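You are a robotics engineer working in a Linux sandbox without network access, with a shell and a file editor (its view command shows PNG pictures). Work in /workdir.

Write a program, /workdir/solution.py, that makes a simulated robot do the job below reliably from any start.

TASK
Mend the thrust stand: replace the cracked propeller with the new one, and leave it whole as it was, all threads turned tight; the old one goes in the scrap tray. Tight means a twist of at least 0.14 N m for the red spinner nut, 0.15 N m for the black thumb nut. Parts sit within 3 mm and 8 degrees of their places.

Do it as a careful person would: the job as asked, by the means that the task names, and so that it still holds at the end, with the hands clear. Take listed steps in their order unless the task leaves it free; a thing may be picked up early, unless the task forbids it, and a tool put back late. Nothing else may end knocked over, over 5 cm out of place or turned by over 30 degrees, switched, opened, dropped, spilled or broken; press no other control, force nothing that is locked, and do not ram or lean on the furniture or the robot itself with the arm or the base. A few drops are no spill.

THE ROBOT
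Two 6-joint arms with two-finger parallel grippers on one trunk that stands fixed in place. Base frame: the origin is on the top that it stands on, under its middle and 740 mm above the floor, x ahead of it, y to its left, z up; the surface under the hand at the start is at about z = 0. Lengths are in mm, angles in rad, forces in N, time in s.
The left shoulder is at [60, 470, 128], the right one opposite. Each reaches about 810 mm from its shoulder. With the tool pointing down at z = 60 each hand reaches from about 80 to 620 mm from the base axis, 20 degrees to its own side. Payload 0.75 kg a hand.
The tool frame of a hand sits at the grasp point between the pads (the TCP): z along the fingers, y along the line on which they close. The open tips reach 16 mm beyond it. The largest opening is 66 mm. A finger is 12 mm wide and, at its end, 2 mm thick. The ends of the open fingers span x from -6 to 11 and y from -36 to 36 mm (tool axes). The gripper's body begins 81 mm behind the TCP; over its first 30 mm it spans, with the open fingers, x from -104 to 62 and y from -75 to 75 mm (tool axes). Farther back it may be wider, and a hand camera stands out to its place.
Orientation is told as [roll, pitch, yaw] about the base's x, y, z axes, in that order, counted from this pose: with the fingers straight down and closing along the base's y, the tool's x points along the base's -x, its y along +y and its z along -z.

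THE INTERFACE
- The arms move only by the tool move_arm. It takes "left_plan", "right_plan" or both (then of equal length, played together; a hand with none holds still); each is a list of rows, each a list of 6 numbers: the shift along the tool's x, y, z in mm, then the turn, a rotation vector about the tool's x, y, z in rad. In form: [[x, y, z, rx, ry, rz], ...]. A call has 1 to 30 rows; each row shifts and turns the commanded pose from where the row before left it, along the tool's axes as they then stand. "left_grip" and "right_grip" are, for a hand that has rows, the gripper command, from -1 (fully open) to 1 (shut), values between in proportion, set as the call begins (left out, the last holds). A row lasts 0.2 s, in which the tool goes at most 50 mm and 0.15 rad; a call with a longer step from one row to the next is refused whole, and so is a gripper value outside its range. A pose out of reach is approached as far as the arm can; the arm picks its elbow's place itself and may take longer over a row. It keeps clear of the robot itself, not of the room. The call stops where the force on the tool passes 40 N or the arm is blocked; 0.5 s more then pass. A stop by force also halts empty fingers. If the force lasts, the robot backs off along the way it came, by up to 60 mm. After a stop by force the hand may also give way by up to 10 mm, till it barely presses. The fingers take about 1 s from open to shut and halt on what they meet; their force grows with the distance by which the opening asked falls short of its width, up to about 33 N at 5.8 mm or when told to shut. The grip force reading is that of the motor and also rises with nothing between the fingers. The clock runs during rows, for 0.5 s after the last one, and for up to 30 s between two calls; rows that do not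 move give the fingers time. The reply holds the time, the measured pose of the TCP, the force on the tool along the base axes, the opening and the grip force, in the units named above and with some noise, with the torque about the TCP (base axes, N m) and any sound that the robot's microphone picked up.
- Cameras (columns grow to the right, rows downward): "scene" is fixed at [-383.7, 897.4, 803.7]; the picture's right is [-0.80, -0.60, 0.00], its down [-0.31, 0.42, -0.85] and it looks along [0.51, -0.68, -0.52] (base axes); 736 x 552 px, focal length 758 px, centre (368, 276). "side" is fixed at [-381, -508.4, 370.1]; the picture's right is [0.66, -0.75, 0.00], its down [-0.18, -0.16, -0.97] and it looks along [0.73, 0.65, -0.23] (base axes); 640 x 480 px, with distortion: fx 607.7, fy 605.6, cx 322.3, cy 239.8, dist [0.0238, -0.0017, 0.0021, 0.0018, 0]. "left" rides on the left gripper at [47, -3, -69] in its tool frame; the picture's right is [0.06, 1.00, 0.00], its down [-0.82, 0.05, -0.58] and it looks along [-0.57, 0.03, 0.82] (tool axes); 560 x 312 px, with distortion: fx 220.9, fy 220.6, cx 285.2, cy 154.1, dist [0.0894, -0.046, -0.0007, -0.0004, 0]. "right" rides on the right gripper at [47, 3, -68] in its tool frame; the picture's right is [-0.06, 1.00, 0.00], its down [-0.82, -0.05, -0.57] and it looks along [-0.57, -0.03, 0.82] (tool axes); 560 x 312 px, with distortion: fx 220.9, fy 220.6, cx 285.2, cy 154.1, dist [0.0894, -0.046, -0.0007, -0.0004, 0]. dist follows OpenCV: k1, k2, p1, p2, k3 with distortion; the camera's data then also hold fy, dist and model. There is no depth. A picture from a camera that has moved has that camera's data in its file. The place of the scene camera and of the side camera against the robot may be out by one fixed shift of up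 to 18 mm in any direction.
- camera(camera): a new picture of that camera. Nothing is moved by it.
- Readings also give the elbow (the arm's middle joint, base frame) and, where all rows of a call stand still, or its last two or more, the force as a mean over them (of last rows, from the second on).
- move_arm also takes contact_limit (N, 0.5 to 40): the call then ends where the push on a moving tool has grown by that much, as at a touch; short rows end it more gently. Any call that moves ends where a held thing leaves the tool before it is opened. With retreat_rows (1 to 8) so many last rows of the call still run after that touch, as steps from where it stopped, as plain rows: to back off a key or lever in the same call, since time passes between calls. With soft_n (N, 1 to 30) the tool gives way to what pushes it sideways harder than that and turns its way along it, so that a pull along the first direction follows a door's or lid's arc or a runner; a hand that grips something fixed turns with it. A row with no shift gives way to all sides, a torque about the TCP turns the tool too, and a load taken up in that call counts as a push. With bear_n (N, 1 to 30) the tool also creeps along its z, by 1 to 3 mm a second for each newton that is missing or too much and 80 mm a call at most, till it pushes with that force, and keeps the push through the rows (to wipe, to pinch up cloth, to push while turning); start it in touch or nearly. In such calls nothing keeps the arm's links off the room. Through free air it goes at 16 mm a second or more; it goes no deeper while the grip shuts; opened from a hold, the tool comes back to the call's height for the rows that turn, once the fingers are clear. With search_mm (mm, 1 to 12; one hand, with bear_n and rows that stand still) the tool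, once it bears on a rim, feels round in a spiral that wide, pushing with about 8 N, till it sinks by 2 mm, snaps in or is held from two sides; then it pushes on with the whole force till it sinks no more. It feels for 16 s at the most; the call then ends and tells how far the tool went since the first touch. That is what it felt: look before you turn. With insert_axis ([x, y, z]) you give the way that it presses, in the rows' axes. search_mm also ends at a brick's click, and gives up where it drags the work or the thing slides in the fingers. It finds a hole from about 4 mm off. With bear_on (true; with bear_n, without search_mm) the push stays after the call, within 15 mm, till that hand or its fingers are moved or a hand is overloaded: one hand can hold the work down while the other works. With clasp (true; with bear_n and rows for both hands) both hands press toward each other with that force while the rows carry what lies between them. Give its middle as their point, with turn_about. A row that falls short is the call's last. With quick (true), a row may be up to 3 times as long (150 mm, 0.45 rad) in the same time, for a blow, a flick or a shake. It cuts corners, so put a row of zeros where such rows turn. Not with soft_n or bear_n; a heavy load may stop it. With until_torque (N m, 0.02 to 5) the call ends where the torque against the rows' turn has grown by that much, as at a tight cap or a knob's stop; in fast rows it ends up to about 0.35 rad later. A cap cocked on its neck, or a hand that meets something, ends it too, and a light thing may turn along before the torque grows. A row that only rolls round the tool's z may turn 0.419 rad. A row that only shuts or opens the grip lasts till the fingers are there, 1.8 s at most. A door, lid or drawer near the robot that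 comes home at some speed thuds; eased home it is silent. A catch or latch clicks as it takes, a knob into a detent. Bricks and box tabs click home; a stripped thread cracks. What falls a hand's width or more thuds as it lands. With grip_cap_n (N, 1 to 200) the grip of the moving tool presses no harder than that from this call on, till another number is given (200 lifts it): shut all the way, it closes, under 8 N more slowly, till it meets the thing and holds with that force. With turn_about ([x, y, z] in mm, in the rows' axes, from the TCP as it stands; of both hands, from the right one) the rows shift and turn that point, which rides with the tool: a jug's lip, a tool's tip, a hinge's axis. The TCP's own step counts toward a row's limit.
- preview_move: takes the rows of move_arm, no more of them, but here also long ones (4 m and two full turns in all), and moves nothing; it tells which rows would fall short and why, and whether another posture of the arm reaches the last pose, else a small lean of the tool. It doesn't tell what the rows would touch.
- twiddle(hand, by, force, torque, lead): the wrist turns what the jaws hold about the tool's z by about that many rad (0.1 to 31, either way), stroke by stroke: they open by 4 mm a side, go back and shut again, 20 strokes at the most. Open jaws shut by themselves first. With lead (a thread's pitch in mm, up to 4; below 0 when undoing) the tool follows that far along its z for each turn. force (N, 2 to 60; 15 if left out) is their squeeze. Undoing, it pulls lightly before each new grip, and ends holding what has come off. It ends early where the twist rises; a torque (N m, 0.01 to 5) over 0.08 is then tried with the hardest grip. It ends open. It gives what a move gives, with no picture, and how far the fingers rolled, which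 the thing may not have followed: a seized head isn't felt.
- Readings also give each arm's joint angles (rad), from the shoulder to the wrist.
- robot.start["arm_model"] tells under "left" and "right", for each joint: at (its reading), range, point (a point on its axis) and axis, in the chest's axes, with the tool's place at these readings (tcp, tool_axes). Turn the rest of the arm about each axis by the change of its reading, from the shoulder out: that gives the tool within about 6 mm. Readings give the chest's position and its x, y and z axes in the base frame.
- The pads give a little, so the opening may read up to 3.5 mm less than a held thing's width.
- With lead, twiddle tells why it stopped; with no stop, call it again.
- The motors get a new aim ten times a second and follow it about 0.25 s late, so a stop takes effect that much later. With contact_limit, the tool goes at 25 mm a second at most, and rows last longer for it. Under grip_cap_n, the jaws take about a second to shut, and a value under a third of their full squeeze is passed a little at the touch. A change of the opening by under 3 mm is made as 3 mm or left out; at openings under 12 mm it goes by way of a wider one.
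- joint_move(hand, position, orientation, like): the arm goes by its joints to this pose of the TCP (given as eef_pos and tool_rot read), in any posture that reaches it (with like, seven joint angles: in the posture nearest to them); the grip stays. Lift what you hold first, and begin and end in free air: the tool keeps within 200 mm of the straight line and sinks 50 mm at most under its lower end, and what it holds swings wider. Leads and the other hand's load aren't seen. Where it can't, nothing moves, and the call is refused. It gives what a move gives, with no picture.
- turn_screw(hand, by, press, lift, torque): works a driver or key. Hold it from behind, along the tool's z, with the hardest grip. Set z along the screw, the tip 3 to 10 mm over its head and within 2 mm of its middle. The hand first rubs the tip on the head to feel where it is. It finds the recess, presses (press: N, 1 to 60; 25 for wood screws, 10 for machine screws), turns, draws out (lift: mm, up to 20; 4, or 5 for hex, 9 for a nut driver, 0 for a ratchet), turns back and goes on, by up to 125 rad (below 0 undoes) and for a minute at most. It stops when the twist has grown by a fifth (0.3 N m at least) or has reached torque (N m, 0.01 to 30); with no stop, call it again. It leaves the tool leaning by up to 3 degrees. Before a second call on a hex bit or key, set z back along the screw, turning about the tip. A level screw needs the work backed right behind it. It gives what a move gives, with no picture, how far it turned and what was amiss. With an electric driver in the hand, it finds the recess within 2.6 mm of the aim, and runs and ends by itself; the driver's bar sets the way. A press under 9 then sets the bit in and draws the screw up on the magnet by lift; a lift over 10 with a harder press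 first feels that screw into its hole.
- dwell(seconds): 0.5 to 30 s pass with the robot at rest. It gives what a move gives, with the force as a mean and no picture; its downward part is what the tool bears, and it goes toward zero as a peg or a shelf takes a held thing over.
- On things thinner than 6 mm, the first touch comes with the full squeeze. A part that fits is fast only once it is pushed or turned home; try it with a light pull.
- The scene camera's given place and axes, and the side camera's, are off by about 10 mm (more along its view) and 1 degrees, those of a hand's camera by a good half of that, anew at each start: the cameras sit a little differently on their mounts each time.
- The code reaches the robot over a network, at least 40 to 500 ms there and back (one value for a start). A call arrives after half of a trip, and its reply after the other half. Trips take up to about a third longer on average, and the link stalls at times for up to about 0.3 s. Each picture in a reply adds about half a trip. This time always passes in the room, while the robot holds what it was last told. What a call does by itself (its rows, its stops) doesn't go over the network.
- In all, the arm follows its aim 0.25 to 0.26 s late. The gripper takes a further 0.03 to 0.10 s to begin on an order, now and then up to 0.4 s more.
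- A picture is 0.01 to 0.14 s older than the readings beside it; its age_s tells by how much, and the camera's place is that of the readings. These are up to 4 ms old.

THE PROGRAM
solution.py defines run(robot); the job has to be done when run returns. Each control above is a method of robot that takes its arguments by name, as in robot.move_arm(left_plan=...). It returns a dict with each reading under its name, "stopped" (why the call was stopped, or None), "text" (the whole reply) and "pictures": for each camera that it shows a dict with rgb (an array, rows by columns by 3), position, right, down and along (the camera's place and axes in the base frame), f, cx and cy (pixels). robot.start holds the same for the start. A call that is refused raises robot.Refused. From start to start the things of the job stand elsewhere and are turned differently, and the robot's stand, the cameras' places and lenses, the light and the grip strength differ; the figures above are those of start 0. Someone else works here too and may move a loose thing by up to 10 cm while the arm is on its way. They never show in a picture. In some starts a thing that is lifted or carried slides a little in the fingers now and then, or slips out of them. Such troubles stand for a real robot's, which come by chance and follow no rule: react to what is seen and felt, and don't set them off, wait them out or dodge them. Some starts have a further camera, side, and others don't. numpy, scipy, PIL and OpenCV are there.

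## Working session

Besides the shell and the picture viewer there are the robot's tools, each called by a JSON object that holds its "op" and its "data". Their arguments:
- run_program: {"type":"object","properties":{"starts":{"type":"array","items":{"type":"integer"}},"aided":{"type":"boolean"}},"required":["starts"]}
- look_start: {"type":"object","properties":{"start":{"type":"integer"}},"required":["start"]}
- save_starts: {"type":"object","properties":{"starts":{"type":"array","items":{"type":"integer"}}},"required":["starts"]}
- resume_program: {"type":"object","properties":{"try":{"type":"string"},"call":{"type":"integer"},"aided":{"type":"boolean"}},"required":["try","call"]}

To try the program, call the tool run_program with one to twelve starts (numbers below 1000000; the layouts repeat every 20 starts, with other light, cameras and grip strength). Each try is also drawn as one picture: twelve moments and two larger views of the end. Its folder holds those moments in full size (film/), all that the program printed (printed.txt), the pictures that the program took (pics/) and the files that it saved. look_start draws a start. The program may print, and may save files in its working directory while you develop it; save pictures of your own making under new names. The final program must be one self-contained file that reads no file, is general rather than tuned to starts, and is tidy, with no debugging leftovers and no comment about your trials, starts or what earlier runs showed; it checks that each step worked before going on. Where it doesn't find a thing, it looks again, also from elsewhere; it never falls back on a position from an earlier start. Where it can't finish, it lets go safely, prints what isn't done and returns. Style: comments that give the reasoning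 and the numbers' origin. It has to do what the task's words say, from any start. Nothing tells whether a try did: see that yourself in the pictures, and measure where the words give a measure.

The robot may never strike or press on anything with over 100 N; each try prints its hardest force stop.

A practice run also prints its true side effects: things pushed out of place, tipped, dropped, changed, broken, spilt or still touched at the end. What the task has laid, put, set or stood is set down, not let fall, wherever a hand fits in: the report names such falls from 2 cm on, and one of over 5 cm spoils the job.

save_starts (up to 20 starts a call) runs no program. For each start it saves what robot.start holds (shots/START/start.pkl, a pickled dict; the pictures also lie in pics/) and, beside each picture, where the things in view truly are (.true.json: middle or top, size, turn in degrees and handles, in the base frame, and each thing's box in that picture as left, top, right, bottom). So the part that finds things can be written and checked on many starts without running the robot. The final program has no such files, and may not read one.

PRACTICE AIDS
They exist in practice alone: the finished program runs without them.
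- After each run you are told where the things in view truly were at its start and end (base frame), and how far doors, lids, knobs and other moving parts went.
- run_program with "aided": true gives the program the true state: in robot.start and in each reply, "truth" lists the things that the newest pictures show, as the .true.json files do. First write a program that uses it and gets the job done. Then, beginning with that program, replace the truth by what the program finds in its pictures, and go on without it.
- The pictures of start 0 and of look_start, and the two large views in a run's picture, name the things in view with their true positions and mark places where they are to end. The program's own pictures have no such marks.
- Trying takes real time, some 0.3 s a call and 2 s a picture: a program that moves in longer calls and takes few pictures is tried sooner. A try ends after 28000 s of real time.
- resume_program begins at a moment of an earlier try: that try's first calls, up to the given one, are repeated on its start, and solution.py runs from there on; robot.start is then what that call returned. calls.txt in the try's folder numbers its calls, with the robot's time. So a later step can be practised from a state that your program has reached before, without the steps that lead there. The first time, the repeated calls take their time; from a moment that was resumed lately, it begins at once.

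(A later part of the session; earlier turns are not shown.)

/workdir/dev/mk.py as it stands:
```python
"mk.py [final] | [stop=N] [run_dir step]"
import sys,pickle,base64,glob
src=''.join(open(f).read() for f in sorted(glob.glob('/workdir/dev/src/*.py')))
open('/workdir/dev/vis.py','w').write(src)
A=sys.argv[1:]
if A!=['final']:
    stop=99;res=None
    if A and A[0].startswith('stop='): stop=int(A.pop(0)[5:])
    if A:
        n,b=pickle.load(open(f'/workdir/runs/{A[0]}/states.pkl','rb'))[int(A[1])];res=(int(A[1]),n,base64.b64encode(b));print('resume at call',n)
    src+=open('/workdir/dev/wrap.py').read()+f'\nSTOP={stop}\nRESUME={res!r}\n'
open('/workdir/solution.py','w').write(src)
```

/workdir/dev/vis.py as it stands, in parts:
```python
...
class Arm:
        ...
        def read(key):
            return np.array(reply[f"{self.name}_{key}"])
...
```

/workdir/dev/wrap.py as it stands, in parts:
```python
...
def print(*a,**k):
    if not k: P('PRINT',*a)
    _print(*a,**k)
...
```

```bash
cd /workdir/dev; sed -n 331,660p src/e_job.py; cat wrap.py
```

```text
        for _ in range(ATTEMPTS):
            if over_tray(150) and over_tray(70):
                break
            self.find(tray)
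        else:
            raise Setback("the scrap tray is not where it seems to be")
        self.set_down(part, raised(tray.pose, TRAY_FLOOR))
        if np.any(abs(placed(inv(tray.pose), part.pose[:3, 3])[:2]) > (45, 40)):
            raise Setback("it is not in the tray")

    # Taking hold

    def close_on(self, part):
        """Shut the fingers and see that they have met the part."""
        arm = part.arm
        arm.fingers(0)
        # The pads give by up to 3.5 mm.
        if not -5 < arm.opening - part.kind.width < 3:
            if arm.opening < part.kind.width / 2:  # there is only the bare pin
                part.mounted = part.screwed = False
            raise Setback("the fingers did not meet it")
        arm.load, arm.hold = part, inv(arm.pose) @ part.pose
        arm.hold[1, 3] = 0  # the fingers centre it
        if not part.kind.period:  # a round part counts as heading the way the tool does
            arm.hold = arm.hold @ upright((0, 0, 0), yaw_of(arm.pose) - yaw_of(part.pose))

    def measure_hold(self, arm, view):
        """See how the load sits in the fingers, if the picture shows it clearly.

        The camera looks down at a slant, so a part that has slid down looks much like
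        one that has shifted sideways. Each is fitted by itself, and the sharper fit wins.
        """
        kind, tool = arm.load.kind, view.eye @ inv(arm.mount)

        def fitted(sunk, shift, reaches):
            return fit([view], kind.edges, raised(tool @ arm.hold, -sunk),
                       shift + (.03, .03, .1 if kind.period else 1e-4), reaches, placed(tool, 12 * UP))

        found = max(fitted(0, (2, 2, 1), NEAR), fitted(0, (5, 2, .5), FAR),
                    fitted(0, (.3, .3, 5), NEAR), fitted(7, (.3, .3, 5), NEAR), key=lambda found: found.hits)
        if found.share > .25:
            arm.hold = inv(tool) @ found.pose

    @staticmethod
    def grip_pose(part, yaw=0., lean=0.):
        """The tool pose for gripping a part where it is; yaw and lean are for round ones."""
        arm, kind = part.arm, part.kind
        if kind is GUARD:
            yaw = wrapped(yaw_of(part.pose), np.pi)
        elif kind.period:  # across the blades, with the camera on the shoulder's side
            yaw = wrapped(yaw_of(part.pose), np.pi) - arm.side * np.pi / 2
        if kind is OLD_PROPELLER:  # leaning, the arm on the tray's side reaches the shaft too
            return pointing_down(placed(part.pose, 6.5 * UP), yaw, .42) @ pose((-2, 0, -15))
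        # The hand leans about its fingertips, and rises as far as their corners dip.
        tips = placed(part.pose, (kind.grasp - 12 + 9 * abs(lean)) * UP)
        return pointing_down(tips, yaw, lean) @ pose(-12 * UP)

    def clearance(self, arm, tool):
        """How far the open hand at a pose stays from all that stands tall."""
        guard = self.guard.pose[:3, 3]
        columns = [(arm.shoulder, 80, 200), (np.zeros(3), 30, 400),  # place, radius, top
                   (guard, 100, guard[2] + 45), (guard, 20, guard[2] + GUARD.height)]
        columns += [(placed(self.stand, (0, y, 0)), 15, 94) for y in (-POST_Y, 0, POST_Y)]
        hand = placed(tool, HAND)
        return min(np.maximum(norm((hand - place)[:, :2], axis=1) - radius, hand[:, 2] - top).min()
                   for place, radius, top in columns)

    def choose_grip(self, part, view):
        """The least yaw and lean at which the hand has room round a loose part."""
        if part.kind.period:  # its shape leaves no choice
            return 0, 0

        def cost(grip):
            yaw, lean = grip
            tips = placed(upright(part.pose[:3, 3], yaw), box((-8, 0), (-28, -22, 22, 28), (0,)))
            cramped = max(4 - self.clearance(part.arm, self.grip_pose(part, *grip)), 0)
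            return .15 * abs(yaw) + abs(lean) + cramped / 10 - view.shows("table", tips).mean()

        for grip in sorted(((k * np.pi / 8, lean) for k in range(-4, 5) for lean in (0, -.35, .35)), key=cost):
            if part.arm.can_come_down_on(self.grip_pose(part, *grip)):
                return grip
        raise GiveUp(f"the {part.name} lies where the hand cannot get at it")

    def pick_up(self, part):
        """Take a loose part, looking again on the way down in case it has been moved."""
        arm = part.arm
        grip = self.choose_grip(part, self.find(part))
        self.travel(arm, raised(self.grip_pose(part, *grip), 60), part.opening)
        for height in (32, 14):
            arm.go(raised(self.grip_pose(part, *grip), height), speed=8)
            if not self.confirm(part):
                raise Setback("it is no longer where it was seen")
        arm.go(raised(self.grip_pose(part, *grip), 6), speed=4)
        arm.settle(self.grip_pose(part, *grip))
        self.close_on(part)
        self.lift_clear(part, 20)
        self.measure_hold(arm, arm.look())

    @staticmethod
    def lift_clear(part, by):
        """Lift in short steps, each of which brings the part back over its pin."""
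        arm, start = part.arm, part.arm.pose
        for height in np.linspace(0, by, int(by / 8) + 2)[1:]:
            arm.go(raised(start, height), speed=4)
            if arm.held_back(raised(start, height), firmly=True):
                arm.fingers(part.opening)
                raise Setback("it does not come up")
        part.mounted = False

    def turn_on_shaft(self, propeller, view):
        """How far a propeller on the shaft is turned from the stand's long side."""
        found = max((fit([view], propeller.kind.edges, self.stand @ upright(propeller.seat, yaw),
                         (.3, .3, .3, .01, .01, .1)) for yaw in np.arange(-1.5, 1.6, .15)),
                    key=lambda found: found.hits)
        if found.hits < 20:  # a propeller gives 40 to 100, the bare shaft up to 10
            propeller.mounted = False
            raise Setback("it is not on the shaft")
        return wrapped(yaw_of(inv(self.stand) @ found.pose), np.pi)

    def take_off(self, part):
        """Take a part off its stud or the shaft, unscrewing it if it has a thread."""
        arm = part.arm
        part.pose = self.stand @ pose(part.seat)
        if part.torque and not part.screwed:  # it has fallen back on the start of its thread
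            part.pose = raised(part.pose, THREAD)
        self.travel(arm, raised(self.grip_pose(part), 50), part.opening)
        view = self.look_at_stand(arm)
        if part.kind in (OLD_PROPELLER, NEW_PROPELLER):  # it may have turned on the shaft
            part.pose = part.pose @ upright((0, 0, 0), self.turn_on_shaft(part, view))
        arm.go(raised(self.grip_pose(part), 28), speed=6)
        self.look_at_stand(arm)
        for height in (16, 7):
            arm.go(raised(self.grip_pose(part), height), speed=5)
        if part.screwed:
            self.unscrew(part)
        else:
            arm.settle(self.grip_pose(part))
            self.close_on(part)
        self.lift_clear(part, max(part.pin_top + 10 - (arm.pose @ arm.hold)[2, 3], 8))

    # Threads

    def regrip(self, part, above_seat, sense):
        """Open, wind the wrist back for a full stroke in that sense, and grip the nut anew."""
        arm = part.arm
        arm.fingers(part.opening)
        arm.roll(arm.room(-sense))
        part.pose = raised(self.stand @ pose(part.seat), above_seat)
        arm.settle(self.grip_pose(part, yaw_of(arm.pose)), 1.2)
        self.close_on(part)

    @staticmethod
    def turn_nut(arm, by):
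        """Roll the held nut and follow it along its thread; gives that distance."""
        advance = by * PITCH / (2 * np.pi)
        arm.roll(by, advance)
        return advance

    @staticmethod
    def comes_up(part):
        """Try the held nut with a light pull, which ends as soon as it is felt."""
        arm, start = part.arm, part.arm.pose
        for height in (3, 6, 9):
            arm.go(raised(start, height), speed=5, touching=True)
            if arm.held_back(raised(start, height)):
                break
        part.screwed = (arm.pose - start)[2, 3] < 4  # a fast nut lets the hand rise by 1.5 mm
        if part.screwed:
            arm.relax()
        return not part.screwed

    def unscrew(self, part):
        arm = part.arm
        for stroke in range(MOST_STROKES):
            self.regrip(part, min(stroke * PITCH, THREAD), -1)
            self.turn_nut(arm, arm.room(-1))
            if self.comes_up(part):
                return
        raise GiveUp(f"the {part.name} does not come undone")

    def screw_on(self, part):
        """Turn a nut that is pressed on its thread until it is tight; False if it does not catch."""
        arm, twists, strained = part.arm, [], 0
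        part.screwed = True
        left = THREAD - self.turn_nut(arm, arm.room(1))  # mm of thread
        if self.comes_up(part):
            return False
        for _ in range(MOST_STROKES):
            self.regrip(part, max(left, 0), 1)
            while arm.room(1) > .2 and strained < 2:
                # Fingers that turn on far past the seat creep off the nut, so it is met in short turns.
                by = .15 if strained else .4 if left < .8 else 2
                left -= self.turn_nut(arm, min(by, arm.room(1)))
                twists.append(arm.twist)
                friction = min(np.median(twists), .1)  # of the wrist, which shows in the reading
                strained += arm.twist - friction > part.torque + TWIST_NOISE
            if strained == 2:
                if left > 1.5:
                    raise Setback("it jams above its seat")
                return True
        raise GiveUp(f"the {part.name} does not get tight")

    # Putting on

    def put_on(self, part):
        """Bring a held part over its pin and down on its seat, and tighten it if it is a nut."""
        arm = part.arm
        if not part.kind.period and norm(arm.hold[:2, 2]) > .07:  # rolling the wrist would wrench it
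            raise Setback("it sits askew in the fingers")
        seat = self.stand @ pose(part.seat)
        # The stand shows best with the tool at yaw 0, so a propeller goes on crosswise.
        entry = seat @ upright((0, 0, 0), -np.round(yaw_of(inv(arm.hold)) / (np.pi / 2)) * np.pi / 2)
        self.travel(arm, at_height(entry, part.pin_top + 22) @ inv(arm.hold))
        view = self.look_at_stand(arm)
        if part.kind is GUARD and tabs_show(view, view.eye @ inv(arm.mount) @ arm.hold) < .35:
            raise Setback("its tabs are not over the studs")
        for aim in AIMS:
            if self.enter(part, pose(aim) @ entry):
                part.mounted = True
                if self.screw_on(part) if part.torque else self.slide_down(part, entry):
                    break
                part.mounted = False
        else:
            raise Setback("it does not go on")
        part.pose = seat
        self.let_go(part)
        # It spins freely until the spinner nut is on; 0.1 rad are within the 8 degrees allowed.
        if part.kind is NEW_PROPELLER and abs(self.turn_on_shaft(part, self.look_at_stand(arm))) > .1:
            raise Setback("it has turned on the shaft")

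    def slide_down(self, part, entry):
        """Lower a part along its pin, turned as the old one was; tells whether it reaches its seat."""
        arm = part.arm
        if part.kind is NEW_PROPELLER:
            arm.go(raised(entry, 12) @ inv(arm.hold), speed=4, touching=True)
            arm.roll(arm.side * np.pi / 2)
            entry = entry @ upright((0, 0, 0), -arm.side * np.pi / 2)

        def gap_after(*heights):
            for height in heights:
                arm.go(raised(entry, height) @ inv(arm.hold), speed=4, touching=True)
            view = self.look_at_stand(arm, touching=True)
            self.measure_hold(arm, view)  # entering may have turned it in the fingers
            return norm((view.eye @ inv(arm.mount) @ arm.hold - entry)[:3, 3])

        # A guard with one tab caught on top of its stud stays 11 mm up.
        return gap_after(4) < 9 and gap_after(0, -3) < 3.5

    def enter(self, part, entry):
        """Lower a held part's hole over its pin; tells whether it went on."""
        arm = part.arm

        def lower_to(height):
            arm.go(at_height(entry, part.pin_top + height) @ inv(arm.hold), speed=4, touching=height < 4)

        lower_to(14)
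        self.measure_hold(arm, self.look_at_stand(arm))
        for height in (9, 5, 1.5, -3):
            lower_to(height)
        if part.kind is SPINNER:  # its thread begins at its foot, so only turning tells
            return True
        lower_to(-8)
        return (arm.pose @ arm.hold)[2, 3] < part.pin_top - 3

    # The whole

    def move(self, part, deliver):
        """Take a part from wherever it is and deliver it, starting afresh after a setback."""
        for _ in range(ATTEMPTS):
            try:
                self.free_hand(part.arm)
                (self.take_off if part.mounted else self.pick_up)(part)
                return deliver(part)
            except Setback as trouble:
                print(f"{part.name}: {trouble}")
                if isinstance(trouble, Slip) and not part.screwed:
                    # What is lost right over its pin is felt for there first.
                    part.mounted = norm((part.pose - self.stand @ pose(part.seat))[:2, 3]) < 5
        raise GiveUp(f"the {part.name} failed {ATTEMPTS} times")

    def free_hand(self, arm):
        """Leave a load on its pin or park it, and raise the open hand."""
        part = arm.load
        if part and not part.mounted:
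            self.park(part)
        elif arm.pose[2, 3] < self.cruise(arm) - 3:
            arm.fingers(40)
            arm.go(at_height(arm.pose, self.cruise(arm)), speed=12)

    def steps(self):
        off = self.nuts + [self.guard, self.spinner, self.washer]
        return ([(f"take the {part.name} off", part, self.park) for part in off]
                + [("put the cracked propeller in the scrap tray", self.old, self.scrap)]
                + [(f"put the {part.name} on", part, self.put_on) for part in [self.new] + off[::-1]])

    def withdraw(self):
        """Put down what is still held, and take the hand clear."""
        for _ in range(ATTEMPTS):
            try:
                if self.active:
                    self.free_hand(self.active)
                    self.rest(self.active)
                return
            except (Setback, GiveUp) as trouble:
                print(f"While withdrawing: {trouble}")
        print("Not done: take the hands clear")


def run(robot):
    job, steps = Job(robot), None
    try:
        job.look_round()
        steps = job.steps()
        while steps:
            job.move(*steps[0][1:])
            steps.pop(0)
        print("The propeller is replaced and all three nuts are tight.")
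    except (Setback, GiveUp) as trouble:
        print(f"Stopped: {trouble}")
        print("Not done:", "; ".join(step[0] for step in steps) if steps else "the whole job")
    job.withdraw()


# ======================= development hooks =======================
import pickle,time,traceback,base64,io
np.set_printoptions(precision=2,suppress=True,linewidth=200)
OUT=open('dbg.txt','w');LOG=[];KIN=[]
def P(*a): print('[%d %.0f]'%(RB.n,RB.t),*a,file=OUT,flush=True)
def sh(T): return np.r_[T[:3,3],np.degrees(Rotation.from_matrix(T[:3,:3]).as_euler('xyz'))].round(1)
def st(T): return sh(T@FINGERS_DOWN)
class Rb:
    def __init__(s,r,n): s.r=r;s.start=r.start;s.Refused=r.Refused;s.n=n;s.t=0;s.last=r.start;s.truth=None
    def __getattr__(s,k):
        def f(**kw):
            r=getattr(s.r,k)(**kw);s.n+=1;s.t=r.get('t',s.t);s.truth=r.get('truth')
            if s.t>3500: raise KeyboardInterrupt
            if k!='camera':
                s.last=r
                ex=[l for l in r['text'].split('\n') if not l.startswith(('t:','left_','right_','chest','truth','stops so far')) and 'joints allow' not in l]
                if ex or r['stopped']: P('   !!',ex,r['stopped'])
            return r
        return f
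def tru(part):
    key=part.name.replace('left ','').replace('right ','')
    c=[t for t in RB.truth or [] if key in t['name'] and 'centre' in t]
    if not c: return ''
    t=min(c,key=lambda t:norm(np.array(t['centre'][:2])-part.arm.pose[:2,3]))
    return 'TRUE %s foot %s yaw %s tilt %s'%(t['centre'][:2],t['foot_top_z'][0],t['yaw'],t['tilt'])
def hook(cls,name,after=None,before=None):
    raw=cls.__dict__[name];static=isinstance(raw,staticmethod);f=raw.__func__ if static else raw
    def g(*a,**k):
        if before: before(*a,**k)
        r=f(*a,**k)
        if after: after(r,*a,**k)
        return r
    setattr(cls,name,staticmethod(g) if static else g)
_fit=fit;LAST=[None,None]
def fit(views,edges,guess,*a,**k):
    r=_fit(views,edges,guess,*a,**k);LAST[:]=r,guess;return r
def lf(): return 'hits %.0f share %.2f'%LAST[0][1:]
def h_snap(v,a):
    v.n=RB.n;LOG.append(dict(n=RB.n,h=a.name,view=v,mount=a.mount,gains=a.gains,hold=a.hold if a.load else None,load=a.load and a.load.name,truth=RB.truth))
    for l in LOG[:-24 if RB.n<52 else -2]: pack(l)
def pack(l):
    if 'view' in l:
        v=l.pop('view');l.update(p=dict(v.picture,rgb=cv2.imencode('.png',v.picture['rgb'])[1]),T=v.eye,w=v.opening,read=v.reading)
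hook(Arm,'snap',h_snap)
hook(Arm,'calibrate',lambda r,a:P('calib',a.name,step_between(a.told_mount,a.mount)*[1,1,1,57,57,57],lf()))
hook(Arm,'send',lambda r,a,*x,**k:KIN.append((a.name,a.command,a.reading,a.joints,RB.last[a.name+'_contact_force'],RB.last[a.name+'_moment'],a.opening,RB.n)))
def h_go(r,a,*g,**k):
    e=step_between(g[-1],a.pose);P('      go',a.name[0],st(g[-1]),'e',e[:3].round(1),np.degrees(e[3:]).round(1),'F',RB.last[a.name+'_contact_force'],'w',a.opening,tru(a.load) if a.load else '')
hook(Arm,'go',h_go)
LD=[None];GO=[]
hook(Arm,'lead',lambda r,a,T,J,w:LD.__setitem__(0,(T,J,w)))
hook(Arm,'go',lambda r,a,*g,**k:GO.append((RB.n,a.name,a.joints,LD[0][2],solve(LD[0][1],step_between(LD[0][0],a.reading)),k.get('touching',False),norm(a.to_wrist(a.reading)[:2]),a.load and a.load.name,step_between(LD[0][0],a.reading))))
def h_fix(a,v):
    e=step_between(moved(v.reading,a.error(v.reading)),v.eye@inv(a.mount));P('   fix',a.name,e[:3],np.degrees(e[3:]))
hook(Arm,'add_fix',before=h_fix)
hook(Job,'sight_stand',lambda r,*a:P('sight',sh(r.pose),r[1:]))
hook(Job,'locate_stand',lambda r,j,g:P('stand',sh(j.stand),'guess',g[:2,3]))
hook(Job,'look_at_stand',lambda r,*a,**k:P('   standfit',lf()))
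hook(Job,'measure',lambda r,*a,**k:P('   measure',sh(LAST[0].pose),lf()))
hook(Job,'confirm',lambda r,j,t:P('   confirm',t.name,r,tru(t)))
hook(Job,'measure_hold',lambda r,j,a,v:P('   hold',a.load.name,st(a.hold),lf(),'world',sh(inv(j.stand)@v.eye@inv(a.mount)@a.hold),tru(a.load)))
hook(Job,'find',lambda r,j,t,*a:P('found',t.name,sh(t.pose),tru(t)))
hook(Job,'choose_spot',lambda r,j,t:P('spot',t.name,t.spot[:2,3]))
hook(Job,'close_on',lambda r,j,t:P('   closed',t.name,t.arm.opening,RB.last[t.arm.name+'_gripper_force'],st(t.arm.hold),tru(t)))
hook(Job,'turn_nut',lambda r,a,by:P('   turn %.1f twist %.2f w %.1f'%(by,a.twist,a.opening),st(a.pose),RB.last[a.name+'_contact_force'],tru(a.load)))
hook(Job,'choose_grip',lambda r,j,t,v:P('GRIP',t.name,np.degrees(r),'clear %.0f'%j.clearance(t.arm,j.grip_pose(t,*r))))
hook(Job,'slide_down',lambda r,*a:P('SLIDE',r))
hook(Job,'turn_on_shaft',lambda r,*a:P('   onshaft',r))
hook(Job,'comes_up',lambda r,*a:P('   comes_up',r))
hook(Job,'enter',lambda r,j,t,e,*a:P('ENTER',t.name,r,sh(inv(j.stand)@t.arm.pose@t.arm.hold)))
for nm in('take_off','pick_up','park','put_on','scrap','screw_on'): hook(Job,nm,before=lambda j,t,*a,nm=nm:P('==',nm,t.name))
_print=print
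def print(*a,**k):
    if not k: P('PRINT',*a)
    _print(*a,**k)
KINDS=dict(NUT=NUT,SPINNER=SPINNER,WASHER=WASHER,GUARD=GUARD,NEW=NEW_PROPELLER,OLD=OLD_PROPELLER,TRAY=TRAY,Job=Job,Arm=Arm,Thing=Thing)
class Pk(pickle.Pickler):
    def persistent_id(s,o):
        if o is RB: return 'robot'
        for k,v in KINDS.items():
            if o is v: return k
class Un(pickle.Unpickler):
    def persistent_load(s,k): return RB if k=='robot' else KINDS[k]
STATES={};STEP=[0]
def h_move(j,part,deliver):
    b=io.BytesIO();Pk(b).dump(j);STATES[STEP[0]]=(RB.n,b.getvalue());P('######## step',STEP[0],part.name);STEP[0]+=1
    if STEP[0]>STOP: raise KeyboardInterrupt
hook(Job,'move',before=h_move)
DROPS=False;DR={}
def h_drop(r,a,*g,**k):
    part=a.load
    if not DROPS or not part or part.mounted or k.get('touching') or DR.get('step')==STEP[0]: return
    rng=DR.setdefault('rng',np.random.default_rng(int(RB.start['pictures']['left']['rgb'].sum())));pin=DR.setdefault('pin',rng.random()<.5)
    j=DR['job'];T=a.pose@a.hold;p=placed(inv(j.stand),T[:3,3]);over=norm(p[:2]-part.seat[:2])<5
    if (over and pin and p[2]<part.pin_top+30 and rng.random()<.2) or (not over and not pin and 8<p[2]<75 and rng.random()<.6):
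        DR['step']=STEP[0];P('DROP',part.name,p)
        a.send([a.command]*3,part.kind.width+8)
        try: a.send([a.command]*6,0)
        finally: a.snap();P('LANDED',tru(part))
hook(Arm,'go',h_drop)
hook(Job,'move',before=lambda j,*a:DR.__setitem__('job',j))
_run=run;PATCH=''
def run(robot):
    global RB
    RB=Rb(robot,RESUME[1] if RESUME else 0);t0=time.time()
    try:
        if RESUME:
            job=Un(io.BytesIO(base64.b64decode(RESUME[2]))).load();STEP[0]=RESUME[0]
            for a in(job.left,job.right): a.note(robot.start) if PATCH else 0
            exec(PATCH)
            Job.__init__=lambda s,r:s.__dict__.update(job.__dict__);Job.look_round=lambda s:None
            steps=Job.steps;Job.steps=lambda s:steps(s)[RESUME[0]:]
        _run(RB)
    except KeyboardInterrupt: pass
    except Exception: print(traceback.format_exc()[-900:])
    finally:
        for l in LOG: pack(l)
        pickle.dump(LOG,open('log.pkl','wb'));pickle.dump(KIN,open('kin.pkl','wb'));pickle.dump(GO,open('go.pkl','wb'));pickle.dump(STATES,open('states.pkl','wb'));_print('end',RB.n,RB.t,'real',round(time.time()-t0))
```

```bash
cd /workdir/dev; cp -r src src_v5; python mk.py; tail -3 ../solution.py; df -h /workdir | tail -1
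```

```text
STOP=99
RESUME=None
/dev/vda        252G  5.9G   76G   8% /
```

{"op": "run_program", "data": {"starts": [140,141,142,143,144,145,146,147,148,149,150,151]}}

```text
start 140: the program ran to its end; ended at 1093 s after 757 calls; force stops 0; side effects: none; picture: runs/037_start140/film.png
truly, at the start (base frame, mm): new propeller middle [265.0, -225.0, 23.0], turned -86.0 degrees; propeller washer middle [265.0, 50.0, 65.0], turned -90.0 degrees; yellow wire guard middle [265.0, 50.0, 77.0], turned -90.0 degrees; red spinner nut middle [265.0, 50.0, 82.0], turned -90.0 degrees; black thumb nut middle [265.0, 162.0, 83.0], turned -90.0 degrees; black thumb nut middle [265.0, -62.0, 83.0], turned -90.0 degrees; cracked propeller middle [265.0, 50.0, 55.0], turned -90.0 degrees; scrap top [273.0, 321.0, 4.0], turned -82.0 degrees; thrust stand leaflet middle [496.0, 178.0, 133.0], turned -95.0 degrees; bench power supply middle [350.0, -470.0, 45.0], turned -90.0 degrees; scrap tray middle [273.0, 321.0, 14.0], turned -82.0 degrees
truly, at the end (base frame, mm): new propeller middle [265.0, 50.0, 55.0], turned -88.0 degrees; propeller washer middle [265.0, 51.0, 65.0], turned -88.0 degrees; yellow wire guard middle [266.0, 49.0, 77.0], turned -90.0 degrees; red spinner nut middle [265.0, 50.0, 82.0], turned -81.0 degrees; black thumb nut middle [265.0, 162.0, 83.0], turned -31.0 degrees; black thumb nut middle [265.0, -62.0, 83.0], turned -151.0 degrees; cracked propeller middle [270.0, 310.0, 9.0], turned -83.0 degrees; scrap top [273.0, 321.0, 4.0], turned -82.0 degrees; scrap tray middle [273.0, 321.0, 14.0], turned -82.0 degrees; bench power supply middle [350.0, -470.0, 45.0], turned -90.0 degrees; thrust stand leaflet middle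 [496.0, 178.0, 133.0], turned -95.0 degrees
spinner nut: it is no longer where it was seen
The propeller is replaced and all three nuts are tight.
end 757 1093.0 real 2393

start 141: the program ran to its end; ended at 1065 s after 744 calls; force stops 0; side effects: none; picture: runs/037_start141/film.png
truly, at the start (base frame, mm): new propeller middle [315.0, -375.0, 23.0], turned -86.0 degrees; propeller washer middle [315.0, -100.0, 65.0], turned -90.0 degrees; yellow wire guard middle [315.0, -100.0, 77.0], turned -90.0 degrees; red spinner nut middle [315.0, -100.0, 82.0], turned -90.0 degrees; black thumb nut middle [315.0, 12.0, 83.0], turned -90.0 degrees; black thumb nut middle [315.0, -212.0, 83.0], turned -90.0 degrees; cracked propeller middle [315.0, -100.0, 55.0], turned -90.0 degrees; scrap top [229.0, 219.0, 4.0], turned -83.0 degrees; scrap tray middle [229.0, 219.0, 14.0], turned -83.0 degrees; thrust stand leaflet middle [558.0, -150.0, 133.0], turned -94.0 degrees
truly, at the end (base frame, mm): new propeller middle [315.0, -99.0, 55.0], turned -90.0 degrees; propeller washer middle [315.0, -100.0, 65.0], turned -88.0 degrees; yellow wire guard middle [315.0, -99.0, 77.0], turned -90.0 degrees; red spinner nut middle [315.0, -100.0, 82.0], turned -116.0 degrees; black thumb nut middle [315.0, 12.0, 83.0], turned -37.0 degrees; black thumb nut middle [315.0, -212.0, 83.0], turned -146.0 degrees; cracked propeller middle [228.0, 217.0, 9.0], turned -83.0 degrees; scrap top [229.0, 219.0, 4.0], turned -83.0 degrees; scrap tray middle [229.0, 219.0, 14.0], turned -83.0 degrees; bench power supply middle [400.0, -620.0, 45.0], turned -90.0 degrees; thrust stand leaflet middle [558.0, -150.0, 133.0], turned -94.0 degrees
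The propeller is replaced and all three nuts are tight.
end 744 1064.7 real 2333

start 142: the program ran to its end; ended at 1187 s after 743 calls; force stops 0; side effects: none; picture: runs/037_start142/film.png
truly, at the start (base frame, mm): new propeller middle [265.0, -325.0, 23.0], turned -86.0 degrees; propeller washer middle [265.0, -50.0, 65.0], turned -90.0 degrees; yellow wire guard middle [265.0, -50.0, 77.0], turned -90.0 degrees; red spinner nut middle [265.0, -50.0, 82.0], turned -90.0 degrees; black thumb nut middle [265.0, 62.0, 83.0], turned -90.0 degrees; black thumb nut middle [265.0, -162.0, 83.0], turned -90.0 degrees; cracked propeller middle [265.0, -50.0, 55.0], turned -90.0 degrees; scrap top [173.0, 258.0, 4.0], turned -70.0 degrees; thrust stand leaflet middle [576.0, -44.0, 133.0], turned -103.0 degrees; scrap tray middle [173.0, 258.0, 14.0], turned -70.0 degrees
truly, at the end (base frame, mm): new propeller middle [265.0, -50.0, 55.0], turned -90.0 degrees; propeller washer middle [265.0, -51.0, 65.0], turned -89.0 degrees; yellow wire guard middle [265.0, -50.0, 77.0], turned -90.0 degrees; red spinner nut middle [265.0, -50.0, 82.0], turned -136.0 degrees; black thumb nut middle [265.0, 62.0, 83.0], turned -38.0 degrees; black thumb nut middle [265.0, -162.0, 83.0], turned -143.0 degrees; cracked propeller middle [178.0, 256.0, 9.0], turned -69.0 degrees; scrap top [173.0, 258.0, 4.0], turned -70.0 degrees; scrap tray middle [173.0, 258.0, 14.0], turned -70.0 degrees; bench power supply middle [350.0, -570.0, 45.0], turned -90.0 degrees
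spinner nut: it is no longer where it was seen
The propeller is replaced and all three nuts are tight.
end 743 1186.7 real 2669

start 143: the program ran to its end; ended at 1064 s after 738 calls; force stops 0; side effects: none; picture: runs/037_start143/film.png
truly, at the start (base frame, mm): new propeller middle [265.0, -225.0, 23.0], turned -86.0 degrees; propeller washer middle [265.0, 50.0, 65.0], turned -90.0 degrees; yellow wire guard middle [265.0, 50.0, 77.0], turned -90.0 degrees; red spinner nut middle [265.0, 50.0, 82.0], turned -90.0 degrees; black thumb nut middle [265.0, 162.0, 83.0], turned -90.0 degrees; black thumb nut middle [265.0, -62.0, 83.0], turned -90.0 degrees; cracked propeller middle [265.0, 50.0, 55.0], turned -90.0 degrees; scrap top [171.0, 278.0, 4.0], turned 39.0 degrees; scrap tray middle [171.0, 278.0, 14.0], turned 39.0 degrees; thrust stand leaflet middle [587.0, 156.0, 133.0], turned -96.0 degrees
truly, at the end (base frame, mm): new propeller middle [265.0, 50.0, 55.0], turned -90.0 degrees; propeller washer middle [265.0, 50.0, 65.0], turned -92.0 degrees; yellow wire guard middle [265.0, 50.0, 77.0], turned -90.0 degrees; red spinner nut middle [265.0, 50.0, 82.0], turned 2.0 degrees; black thumb nut middle [265.0, 162.0, 83.0], turned -31.0 degrees; black thumb nut middle [265.0, -62.0, 83.0], turned -153.0 degrees; cracked propeller middle [165.0, 273.0, 9.0], turned -142.0 degrees; scrap top [171.0, 278.0, 4.0], turned 39.0 degrees; scrap tray middle [171.0, 278.0, 14.0], turned 39.0 degrees; bench power supply middle [350.0, -470.0, 45.0], turned -90.0 degrees; thrust stand leaflet middle [587.0, 156.0, 133.0], turned -96.0 degrees
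The propeller is replaced and all three nuts are tight.
end 738 1064.4 real 2310

start 144: the program ran to its end; ended at 1132 s after 773 calls; force stops 0; side effects: none; picture: runs/037_start144/film.png
truly, at the start (base frame, mm): new propeller middle [315.0, -275.0, 23.0], turned -86.0 degrees; propeller washer middle [315.0, 0.0, 65.0], turned -90.0 degrees; yellow wire guard middle [315.0, 0.0, 77.0], turned -90.0 degrees; red spinner nut middle [315.0, 0.0, 82.0], turned -90.0 degrees; black thumb nut middle [315.0, 112.0, 83.0], turned -90.0 degrees; black thumb nut middle [315.0, -112.0, 83.0], turned -90.0 degrees; cracked propeller middle [315.0, 0.0, 55.0], turned -90.0 degrees; scrap top [297.0, 233.0, 4.0], turned -164.0 degrees; scrap tray middle [297.0, 233.0, 14.0], turned -164.0 degrees; thrust stand leaflet middle [578.0, 90.0, 133.0], turned -100.0 degrees
truly, at the end (base frame, mm): new propeller middle [315.0, 0.0, 55.0], turned -90.0 degrees; propeller washer middle [315.0, 0.0, 65.0], turned -90.0 degrees; yellow wire guard middle [314.0, 0.0, 77.0], turned -90.0 degrees; red spinner nut middle [315.0, 0.0, 82.0], turned -114.0 degrees; black thumb nut middle [315.0, 112.0, 83.0], turned -11.0 degrees; black thumb nut middle [315.0, -112.0, 83.0], turned -141.0 degrees; cracked propeller middle [300.0, 230.0, 9.0], turned 17.0 degrees; scrap top [297.0, 233.0, 4.0], turned -164.0 degrees; scrap tray middle [297.0, 233.0, 14.0], turned -164.0 degrees; bench power supply middle [400.0, -520.0, 45.0], turned -90.0 degrees; thrust stand leaflet middle [578.0, 90.0, 133.0], turned -100.0 degrees
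spinner nut: it is no longer where it was seen
The propeller is replaced and all three nuts are tight.
end 773 1131.8 real 2474

start 145: the program ran to its end; ended at 1095 s after 744 calls; force stops 0; side effects: none; picture: runs/037_start145/film.png
truly, at the start (base frame, mm): new propeller middle [265.0, -325.0, 23.0], turned -86.0 degrees; propeller washer middle [265.0, -50.0, 65.0], turned -90.0 degrees; yellow wire guard middle [265.0, -50.0, 77.0], turned -90.0 degrees; red spinner nut middle [265.0, -50.0, 82.0], turned -90.0 degrees; black thumb nut middle [265.0, 62.0, 83.0], turned -90.0 degrees; black thumb nut middle [265.0, -162.0, 83.0], turned -90.0 degrees; cracked propeller middle [265.0, -50.0, 55.0], turned -90.0 degrees; scrap top [318.0, 227.0, 4.0], turned -67.0 degrees; scrap tray middle [318.0, 227.0, 14.0], turned -67.0 degrees; thrust stand leaflet middle [586.0, -52.0, 133.0], turned -88.0 degrees
truly, at the end (base frame, mm): new propeller middle [265.0, -50.0, 55.0], turned -90.0 degrees; propeller washer middle [265.0, -50.0, 65.0], turned -88.0 degrees; yellow wire guard middle [264.0, -51.0, 77.0], turned -90.0 degrees; red spinner nut middle [265.0, -50.0, 82.0], turned -114.0 degrees; black thumb nut middle [265.0, 62.0, 83.0], turned -31.0 degrees; black thumb nut middle [265.0, -162.0, 83.0], turned -155.0 degrees; cracked propeller middle [319.0, 222.0, 9.0], turned -68.0 degrees; scrap top [318.0, 227.0, 4.0], turned -67.0 degrees; scrap tray middle [318.0, 227.0, 14.0], turned -67.0 degrees; bench power supply middle [350.0, -570.0, 45.0], turned -90.0 degrees
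The propeller is replaced and all three nuts are tight.
end 744 1095.1 real 2385

start 146: the program ran to its end; ended at 1106 s after 736 calls; force stops 0; side effects: none; picture: runs/037_start146/film.png
truly, at the start (base frame, mm): new propeller middle [265.0, -375.0, 23.0], turned -86.0 degrees; propeller washer middle [265.0, -100.0, 65.0], turned -90.0 degrees; yellow wire guard middle [265.0, -100.0, 77.0], turned -90.0 degrees; red spinner nut middle [265.0, -100.0, 82.0], turned -90.0 degrees; black thumb nut middle [265.0, 12.0, 83.0], turned -90.0 degrees; black thumb nut middle [265.0, -212.0, 83.0], turned -90.0 degrees; cracked propeller middle [265.0, -100.0, 55.0], turned -90.0 degrees; scrap top [346.0, 206.0, 4.0], turned -123.0 degrees; scrap tray middle [346.0, 206.0, 14.0], turned -123.0 degrees; thrust stand leaflet middle [601.0, -33.0, 133.0], turned -95.0 degrees
truly, at the end (base frame, mm): new propeller middle [265.0, -100.0, 55.0], turned -90.0 degrees; propeller washer middle [265.0, -100.0, 65.0], turned -90.0 degrees; yellow wire guard middle [264.0, -101.0, 77.0], turned -90.0 degrees; red spinner nut middle [265.0, -100.0, 82.0], turned -114.0 degrees; black thumb nut middle [265.0, 12.0, 83.0], turned -38.0 degrees; black thumb nut middle [265.0, -212.0, 83.0], turned -124.0 degrees; cracked propeller middle [343.0, 197.0, 9.0], turned -123.0 degrees; scrap top [346.0, 206.0, 4.0], turned -123.0 degrees; scrap tray middle [346.0, 206.0, 14.0], turned -123.0 degrees; bench power supply middle [350.0, -620.0, 45.0], turned -90.0 degrees
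The propeller is replaced and all three nuts are tight.
end 736 1105.7 real 2446

start 147: the program ran to its end; ended at 1261 s after 776 calls; force stops 0; side effects: none; picture: runs/037_start147/film.png
truly, at the start (base frame, mm): new propeller middle [265.0, -375.0, 23.0], turned -86.0 degrees; propeller washer middle [265.0, -100.0, 65.0], turned -90.0 degrees; yellow wire guard middle [265.0, -100.0, 77.0], turned -90.0 degrees; red spinner nut middle [265.0, -100.0, 82.0], turned -90.0 degrees; black thumb nut middle [265.0, 12.0, 83.0], turned -90.0 degrees; black thumb nut middle [265.0, -212.0, 83.0], turned -90.0 degrees; cracked propeller middle [265.0, -100.0, 55.0], turned -90.0 degrees; scrap top [350.0, 184.0, 4.0], turned -90.0 degrees; scrap tray middle [350.0, 184.0, 14.0], turned -90.0 degrees; thrust stand leaflet middle [598.0, -234.0, 133.0], turned -91.0 degrees; bench power supply middle [350.0, -620.0, 45.0], turned -90.0 degrees
truly, at the end (base frame, mm): new propeller middle [265.0, -100.0, 55.0], turned -90.0 degrees; propeller washer middle [265.0, -100.0, 65.0], turned -90.0 degrees; yellow wire guard middle [264.0, -99.0, 77.0], turned -90.0 degrees; red spinner nut middle [265.0, -100.0, 82.0], turned -113.0 degrees; black thumb nut middle [265.0, 12.0, 83.0], turned -21.0 degrees; black thumb nut middle [265.0, -212.0, 83.0], turned -122.0 degrees; cracked propeller middle [351.0, 176.0, 9.0], turned -89.0 degrees; scrap top [350.0, 184.0, 4.0], turned -90.0 degrees; scrap tray middle [350.0, 184.0, 14.0], turned -90.0 degrees; bench power supply middle [350.0, -620.0, 45.0], turned -90.0 degrees; thrust stand leaflet middle [598.0, -234.0, 133.0], turned -91.0 degrees
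guard: it slipped out of the fingers
The propeller is replaced and all three nuts are tight.
end 776 1260.7 real 2788

start 148: the program ran to its end; ended at 1307 s after 757 calls; force stops 0; side effects: none; picture: runs/037_start148/film.png
truly, at the start (base frame, mm): new propeller middle [265.0, -325.0, 23.0], turned -86.0 degrees; propeller washer middle [265.0, -50.0, 65.0], turned -90.0 degrees; yellow wire guard middle [265.0, -50.0, 77.0], turned -90.0 degrees; red spinner nut middle [265.0, -50.0, 82.0], turned -90.0 degrees; black thumb nut middle [265.0, 62.0, 83.0], turned -90.0 degrees; black thumb nut middle [265.0, -162.0, 83.0], turned -90.0 degrees; cracked propeller middle [265.0, -50.0, 55.0], turned -90.0 degrees; scrap top [238.0, 256.0, 4.0], turned -54.0 degrees; thrust stand leaflet middle [526.0, 70.0, 133.0], turned -95.0 degrees; scrap tray middle [238.0, 256.0, 14.0], turned -54.0 degrees; bench power supply middle [350.0, -570.0, 45.0], turned -90.0 degrees
truly, at the end (base frame, mm): new propeller middle [265.0, -50.0, 55.0], turned -90.0 degrees; propeller washer middle [265.0, -50.0, 65.0], turned -90.0 degrees; yellow wire guard middle [265.0, -51.0, 77.0], turned -90.0 degrees; red spinner nut middle [265.0, -50.0, 82.0], turned -112.0 degrees; black thumb nut middle [265.0, 62.0, 83.0], turned -30.0 degrees; black thumb nut middle [265.0, -162.0, 83.0], turned -144.0 degrees; cracked propeller middle [241.0, 254.0, 9.0], turned -53.0 degrees; scrap top [238.0, 256.0, 4.0], turned -54.0 degrees; scrap tray middle [238.0, 256.0, 14.0], turned -54.0 degrees; bench power supply middle [350.0, -570.0, 45.0], turned -90.0 degrees; thrust stand leaflet middle [526.0, 70.0, 133.0], turned -95.0 degrees
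The propeller is replaced and all three nuts are tight.
end 757 1307.2 real 2830

start 149: the program ran to its end; ended at 1196 s after 828 calls; force stops 0; side effects: none; picture: runs/037_start149/film.png
truly, at the start (base frame, mm): new propeller middle [265.0, -325.0, 23.0], turned -86.0 degrees; propeller washer middle [265.0, -50.0, 65.0], turned -90.0 degrees; yellow wire guard middle [265.0, -50.0, 77.0], turned -90.0 degrees; red spinner nut middle [265.0, -50.0, 82.0], turned -90.0 degrees; black thumb nut middle [265.0, 62.0, 83.0], turned -90.0 degrees; black thumb nut middle [265.0, -162.0, 83.0], turned -90.0 degrees; cracked propeller middle [265.0, -50.0, 55.0], turned -90.0 degrees; scrap top [322.0, 232.0, 4.0], turned -94.0 degrees; scrap tray middle [322.0, 232.0, 14.0], turned -94.0 degrees; thrust stand leaflet middle [531.0, -115.0, 133.0], turned -99.0 degrees
truly, at the end (base frame, mm): new propeller middle [265.0, -50.0, 55.0], turned -90.0 degrees; propeller washer middle [265.0, -50.0, 65.0], turned -90.0 degrees; yellow wire guard middle [264.0, -51.0, 77.0], turned -90.0 degrees; red spinner nut middle [265.0, -50.0, 82.0], turned -114.0 degrees; black thumb nut middle [265.0, 62.0, 83.0], turned -35.0 degrees; black thumb nut middle [265.0, -162.0, 83.0], turned -141.0 degrees; cracked propeller middle [321.0, 222.0, 9.0], turned -94.0 degrees; scrap top [322.0, 232.0, 4.0], turned -94.0 degrees; scrap tray middle [322.0, 232.0, 14.0], turned -94.0 degrees; bench power supply middle [350.0, -570.0, 45.0], turned -90.0 degrees; thrust stand leaflet middle [531.0, -115.0, 133.0], turned -99.0 degrees
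right thumb nut: it is no longer where it was seen
The propeller is replaced and all three nuts are tight.
end 828 1195.5 real 2572

start 150: the program ran to its end; ended at 1261 s after 745 calls; force stops 0; side effects: none; picture: runs/037_start150/film.png
truly, at the start (base frame, mm): new propeller middle [265.0, -325.0, 23.0], turned -86.0 degrees; propeller washer middle [265.0, -50.0, 65.0], turned -90.0 degrees; yellow wire guard middle [265.0, -50.0, 77.0], turned -90.0 degrees; red spinner nut middle [265.0, -50.0, 82.0], turned -90.0 degrees; black thumb nut middle [265.0, 62.0, 83.0], turned -90.0 degrees; black thumb nut middle [265.0, -162.0, 83.0], turned -90.0 degrees; cracked propeller middle [265.0, -50.0, 55.0], turned -90.0 degrees; scrap top [175.0, 241.0, 4.0], turned -93.0 degrees; thrust stand leaflet middle [532.0, -143.0, 133.0], turned -102.0 degrees; scrap tray middle [175.0, 241.0, 14.0], turned -93.0 degrees
truly, at the end (base frame, mm): new propeller middle [265.0, -49.0, 55.0], turned -90.0 degrees; propeller washer middle [265.0, -49.0, 65.0], turned -90.0 degrees; yellow wire guard middle [264.0, -50.0, 77.0], turned -90.0 degrees; red spinner nut middle [265.0, -50.0, 82.0], turned -112.0 degrees; black thumb nut middle [265.0, 62.0, 83.0], turned -34.0 degrees; black thumb nut middle [265.0, -162.0, 83.0], turned -141.0 degrees; cracked propeller middle [174.0, 243.0, 9.0], turned -93.0 degrees; scrap top [175.0, 245.0, 4.0], turned -94.0 degrees; scrap tray middle [175.0, 245.0, 14.0], turned -94.0 degrees; bench power supply middle [350.0, -570.0, 45.0], turned -90.0 degrees; thrust stand leaflet middle [532.0, -143.0, 133.0], turned -102.0 degrees
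The propeller is replaced and all three nuts are tight.
end 745 1260.9 real 2646

start 151: the program ran to its end; ended at 1301 s after 736 calls; force stops 0; side effects: none; picture: runs/037_start151/film.png
truly, at the start (base frame, mm): new propeller middle [265.0, -325.0, 23.0], turned -86.0 degrees; propeller washer middle [265.0, -50.0, 65.0], turned -90.0 degrees; yellow wire guard middle [265.0, -50.0, 77.0], turned -90.0 degrees; red spinner nut middle [265.0, -50.0, 82.0], turned -90.0 degrees; black thumb nut middle [265.0, 62.0, 83.0], turned -90.0 degrees; black thumb nut middle [265.0, -162.0, 83.0], turned -90.0 degrees; cracked propeller middle [265.0, -50.0, 55.0], turned -90.0 degrees; scrap top [168.0, 239.0, 4.0], turned -65.0 degrees; thrust stand leaflet middle [540.0, -35.0, 133.0], turned -102.0 degrees; scrap tray middle [168.0, 239.0, 14.0], turned -65.0 degrees
truly, at the end (base frame, mm): new propeller middle [265.0, -50.0, 55.0], turned -90.0 degrees; propeller washer middle [264.0, -50.0, 65.0], turned -90.0 degrees; yellow wire guard middle [265.0, -49.0, 77.0], turned -90.0 degrees; red spinner nut middle [265.0, -50.0, 82.0], turned -112.0 degrees; black thumb nut middle [265.0, 62.0, 83.0], turned -14.0 degrees; black thumb nut middle [265.0, -162.0, 83.0], turned -153.0 degrees; cracked propeller middle [167.0, 239.0, 9.0], turned -66.0 degrees; scrap top [168.0, 239.0, 4.0], turned -65.0 degrees; scrap tray middle [168.0, 239.0, 14.0], turned -65.0 degrees; bench power supply middle [350.0, -570.0, 45.0], turned -90.0 degrees
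The propeller is replaced and all three nuts are tight.
end 736 1300.6 real 2820
```

```bash
cd /workdir/runs; for d in 037_start1*; do echo "== $d: $(grep -c ENTER $d/dbg.txt) enters, $(grep 'ENTER' $d/dbg.txt | grep -c False) missed; grips: $(grep GRIP $d/dbg.txt | sed -E 's/.*\[ *([-0-9.]+) +([-0-9.]+) *\] clear (.*)/\1,\2,c\3/' | tr '\n' ' ' | cut -c1-150)"; done; echo; for d in 037_start1*; do python - <<EOF
import re
L=open('$d/dbg.txt').read().split('\n');out=[];cur=None
for l in L:
    if '== screw_on' in l: cur=[];out.append(cur)
    elif '####' in l: cur=None
    elif cur is not None and ' turn ' in l: cur.append(float(re.search(r'twist (\S+)',l).group(1)))
print('$d'[-3:],[c[-3:] for c in out if len(c)>2])
EOF
done
```

```text
== 037_start140: 6 enters, 0 missed; grips: 0.,0.,c44 0.,0.,c6 0.,0.,c2 45.,0.,c8 0.,0.,c-15 0.,0.,c15 0.,0.,c8 
== 037_start141: 6 enters, 0 missed; grips: 0.,0.,c42 0.,0.,c6 0.,0.,c8 0.,0.,c-15 0.,0.,c10 0.,0.,c10 
== 037_start142: 6 enters, 0 missed; grips: 0.,0.,c47 0.,0.,c7 0.,0.,c8 22.5,0.,c4 0.,0.,c-15 0.,0.,c4 0.,0.,c46 
== 037_start143: 7 enters, 1 missed; grips: 0.,0.,c45 0.,0.,c6 0.,0.,c5 0.,0.,c-15 0.,0.,c23 0.,0.,c10 
== 037_start144: 10 enters, 4 missed; grips: 0.,0.,c44 0.,0.,c6 0.,0.,c11 0.,0.,c3 0.,0.,c-15 -22.5,0.,c8 0.,0.,c7 
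== 037_start145: 6 enters, 0 missed; grips: 0.,0.,c46 0.,0.,c10 0.,0.,c4 0.,0.,c-15 0.,0.,c9 0.,0.,c44 
== 037_start146: 6 enters, 0 missed; grips: 0.,0.,c41 0.,0.,c6 0.,0.,c4 0.,0.,c-15 0.,0.,c10 -22.5,0.,c8 
== 037_start147: 8 enters, 2 missed; grips: 0.,0.,c46 0.,0.,c6 0.,0.,c4 0.,0.,c-15 0.,0.,c-15 0.,0.,c8 -22.5,0.,c7 
== 037_start148: 7 enters, 1 missed; grips: 0.,0.,c46 0.,0.,c7 0.,0.,c6 0.,0.,c-15 0.,0.,c9 0.,0.,c43 
== 037_start149: 12 enters, 3 missed; grips: 0.,0.,c44 0.,0.,c6 0.,0.,c5 0.,0.,c-15 0.,0.,c10 0.,0.,c34 0.,0.,c12 
== 037_start150: 6 enters, 0 missed; grips: 0.,0.,c44 0.,0.,c6 0.,0.,c5 0.,0.,c-15 0.,0.,c10 0.,0.,c45 
== 037_start151: 6 enters, 0 missed; grips: 0.,0.,c45 0.,0.,c7 0.,0.,c8 0.,0.,c-15 -22.5,0.,c8 0.,0.,c45 

140 [[0.12, 0.39, 0.46], [0.1, 0.3, 0.28], [0.22, 0.43, 0.47]]
141 [[0.03, 0.3, 0.28], [0.11, 0.4, 0.27], [0.23, 0.04, 0.45]]
142 [[0.08, 0.26, 0.28], [0.13, 0.44, 0.48], [0.09, 0.27, 0.28]]
143 [[-0.01, 0.26, 0.27], [0.08, 0.29, 0.3], [0.12, 0.29, 0.45]]
144 [[0.08, 0.27, 0.25], [0.1, 0.25, 0.32], [0.09, 0.3, 0.26]]
145 [[0.19, 0.44, 0.3], [0.28, 0.03, 0.28], [0.03, 0.48, 0.47]]
146 [[0.1, 0.21, 0.25], [0.11, 0.46, 0.47], [0.13, 0.34, 0.44]]
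147 [[0.04, 0.3, 0.29], [0.19, 0.44, 0.53], [0.1, 0.27, 0.38]]
148 [[0.03, 0.28, 0.25], [0.25, 0.06, 0.29], [0.11, 0.25, 0.34]]
149 [[0.06, 0.3, 0.24], [0.06, 0.18, 0.34], [0.22, 0.12, 0.36]]
150 [[0.18, 0.06, 0.31], [0.16, 0.18, 0.43], [0.1, 0.32, 0.25]]
151 [[0.08, 0.25, 0.28], [0.11, 0.31, 0.43], [0.16, 0.47, 0.48]]
```

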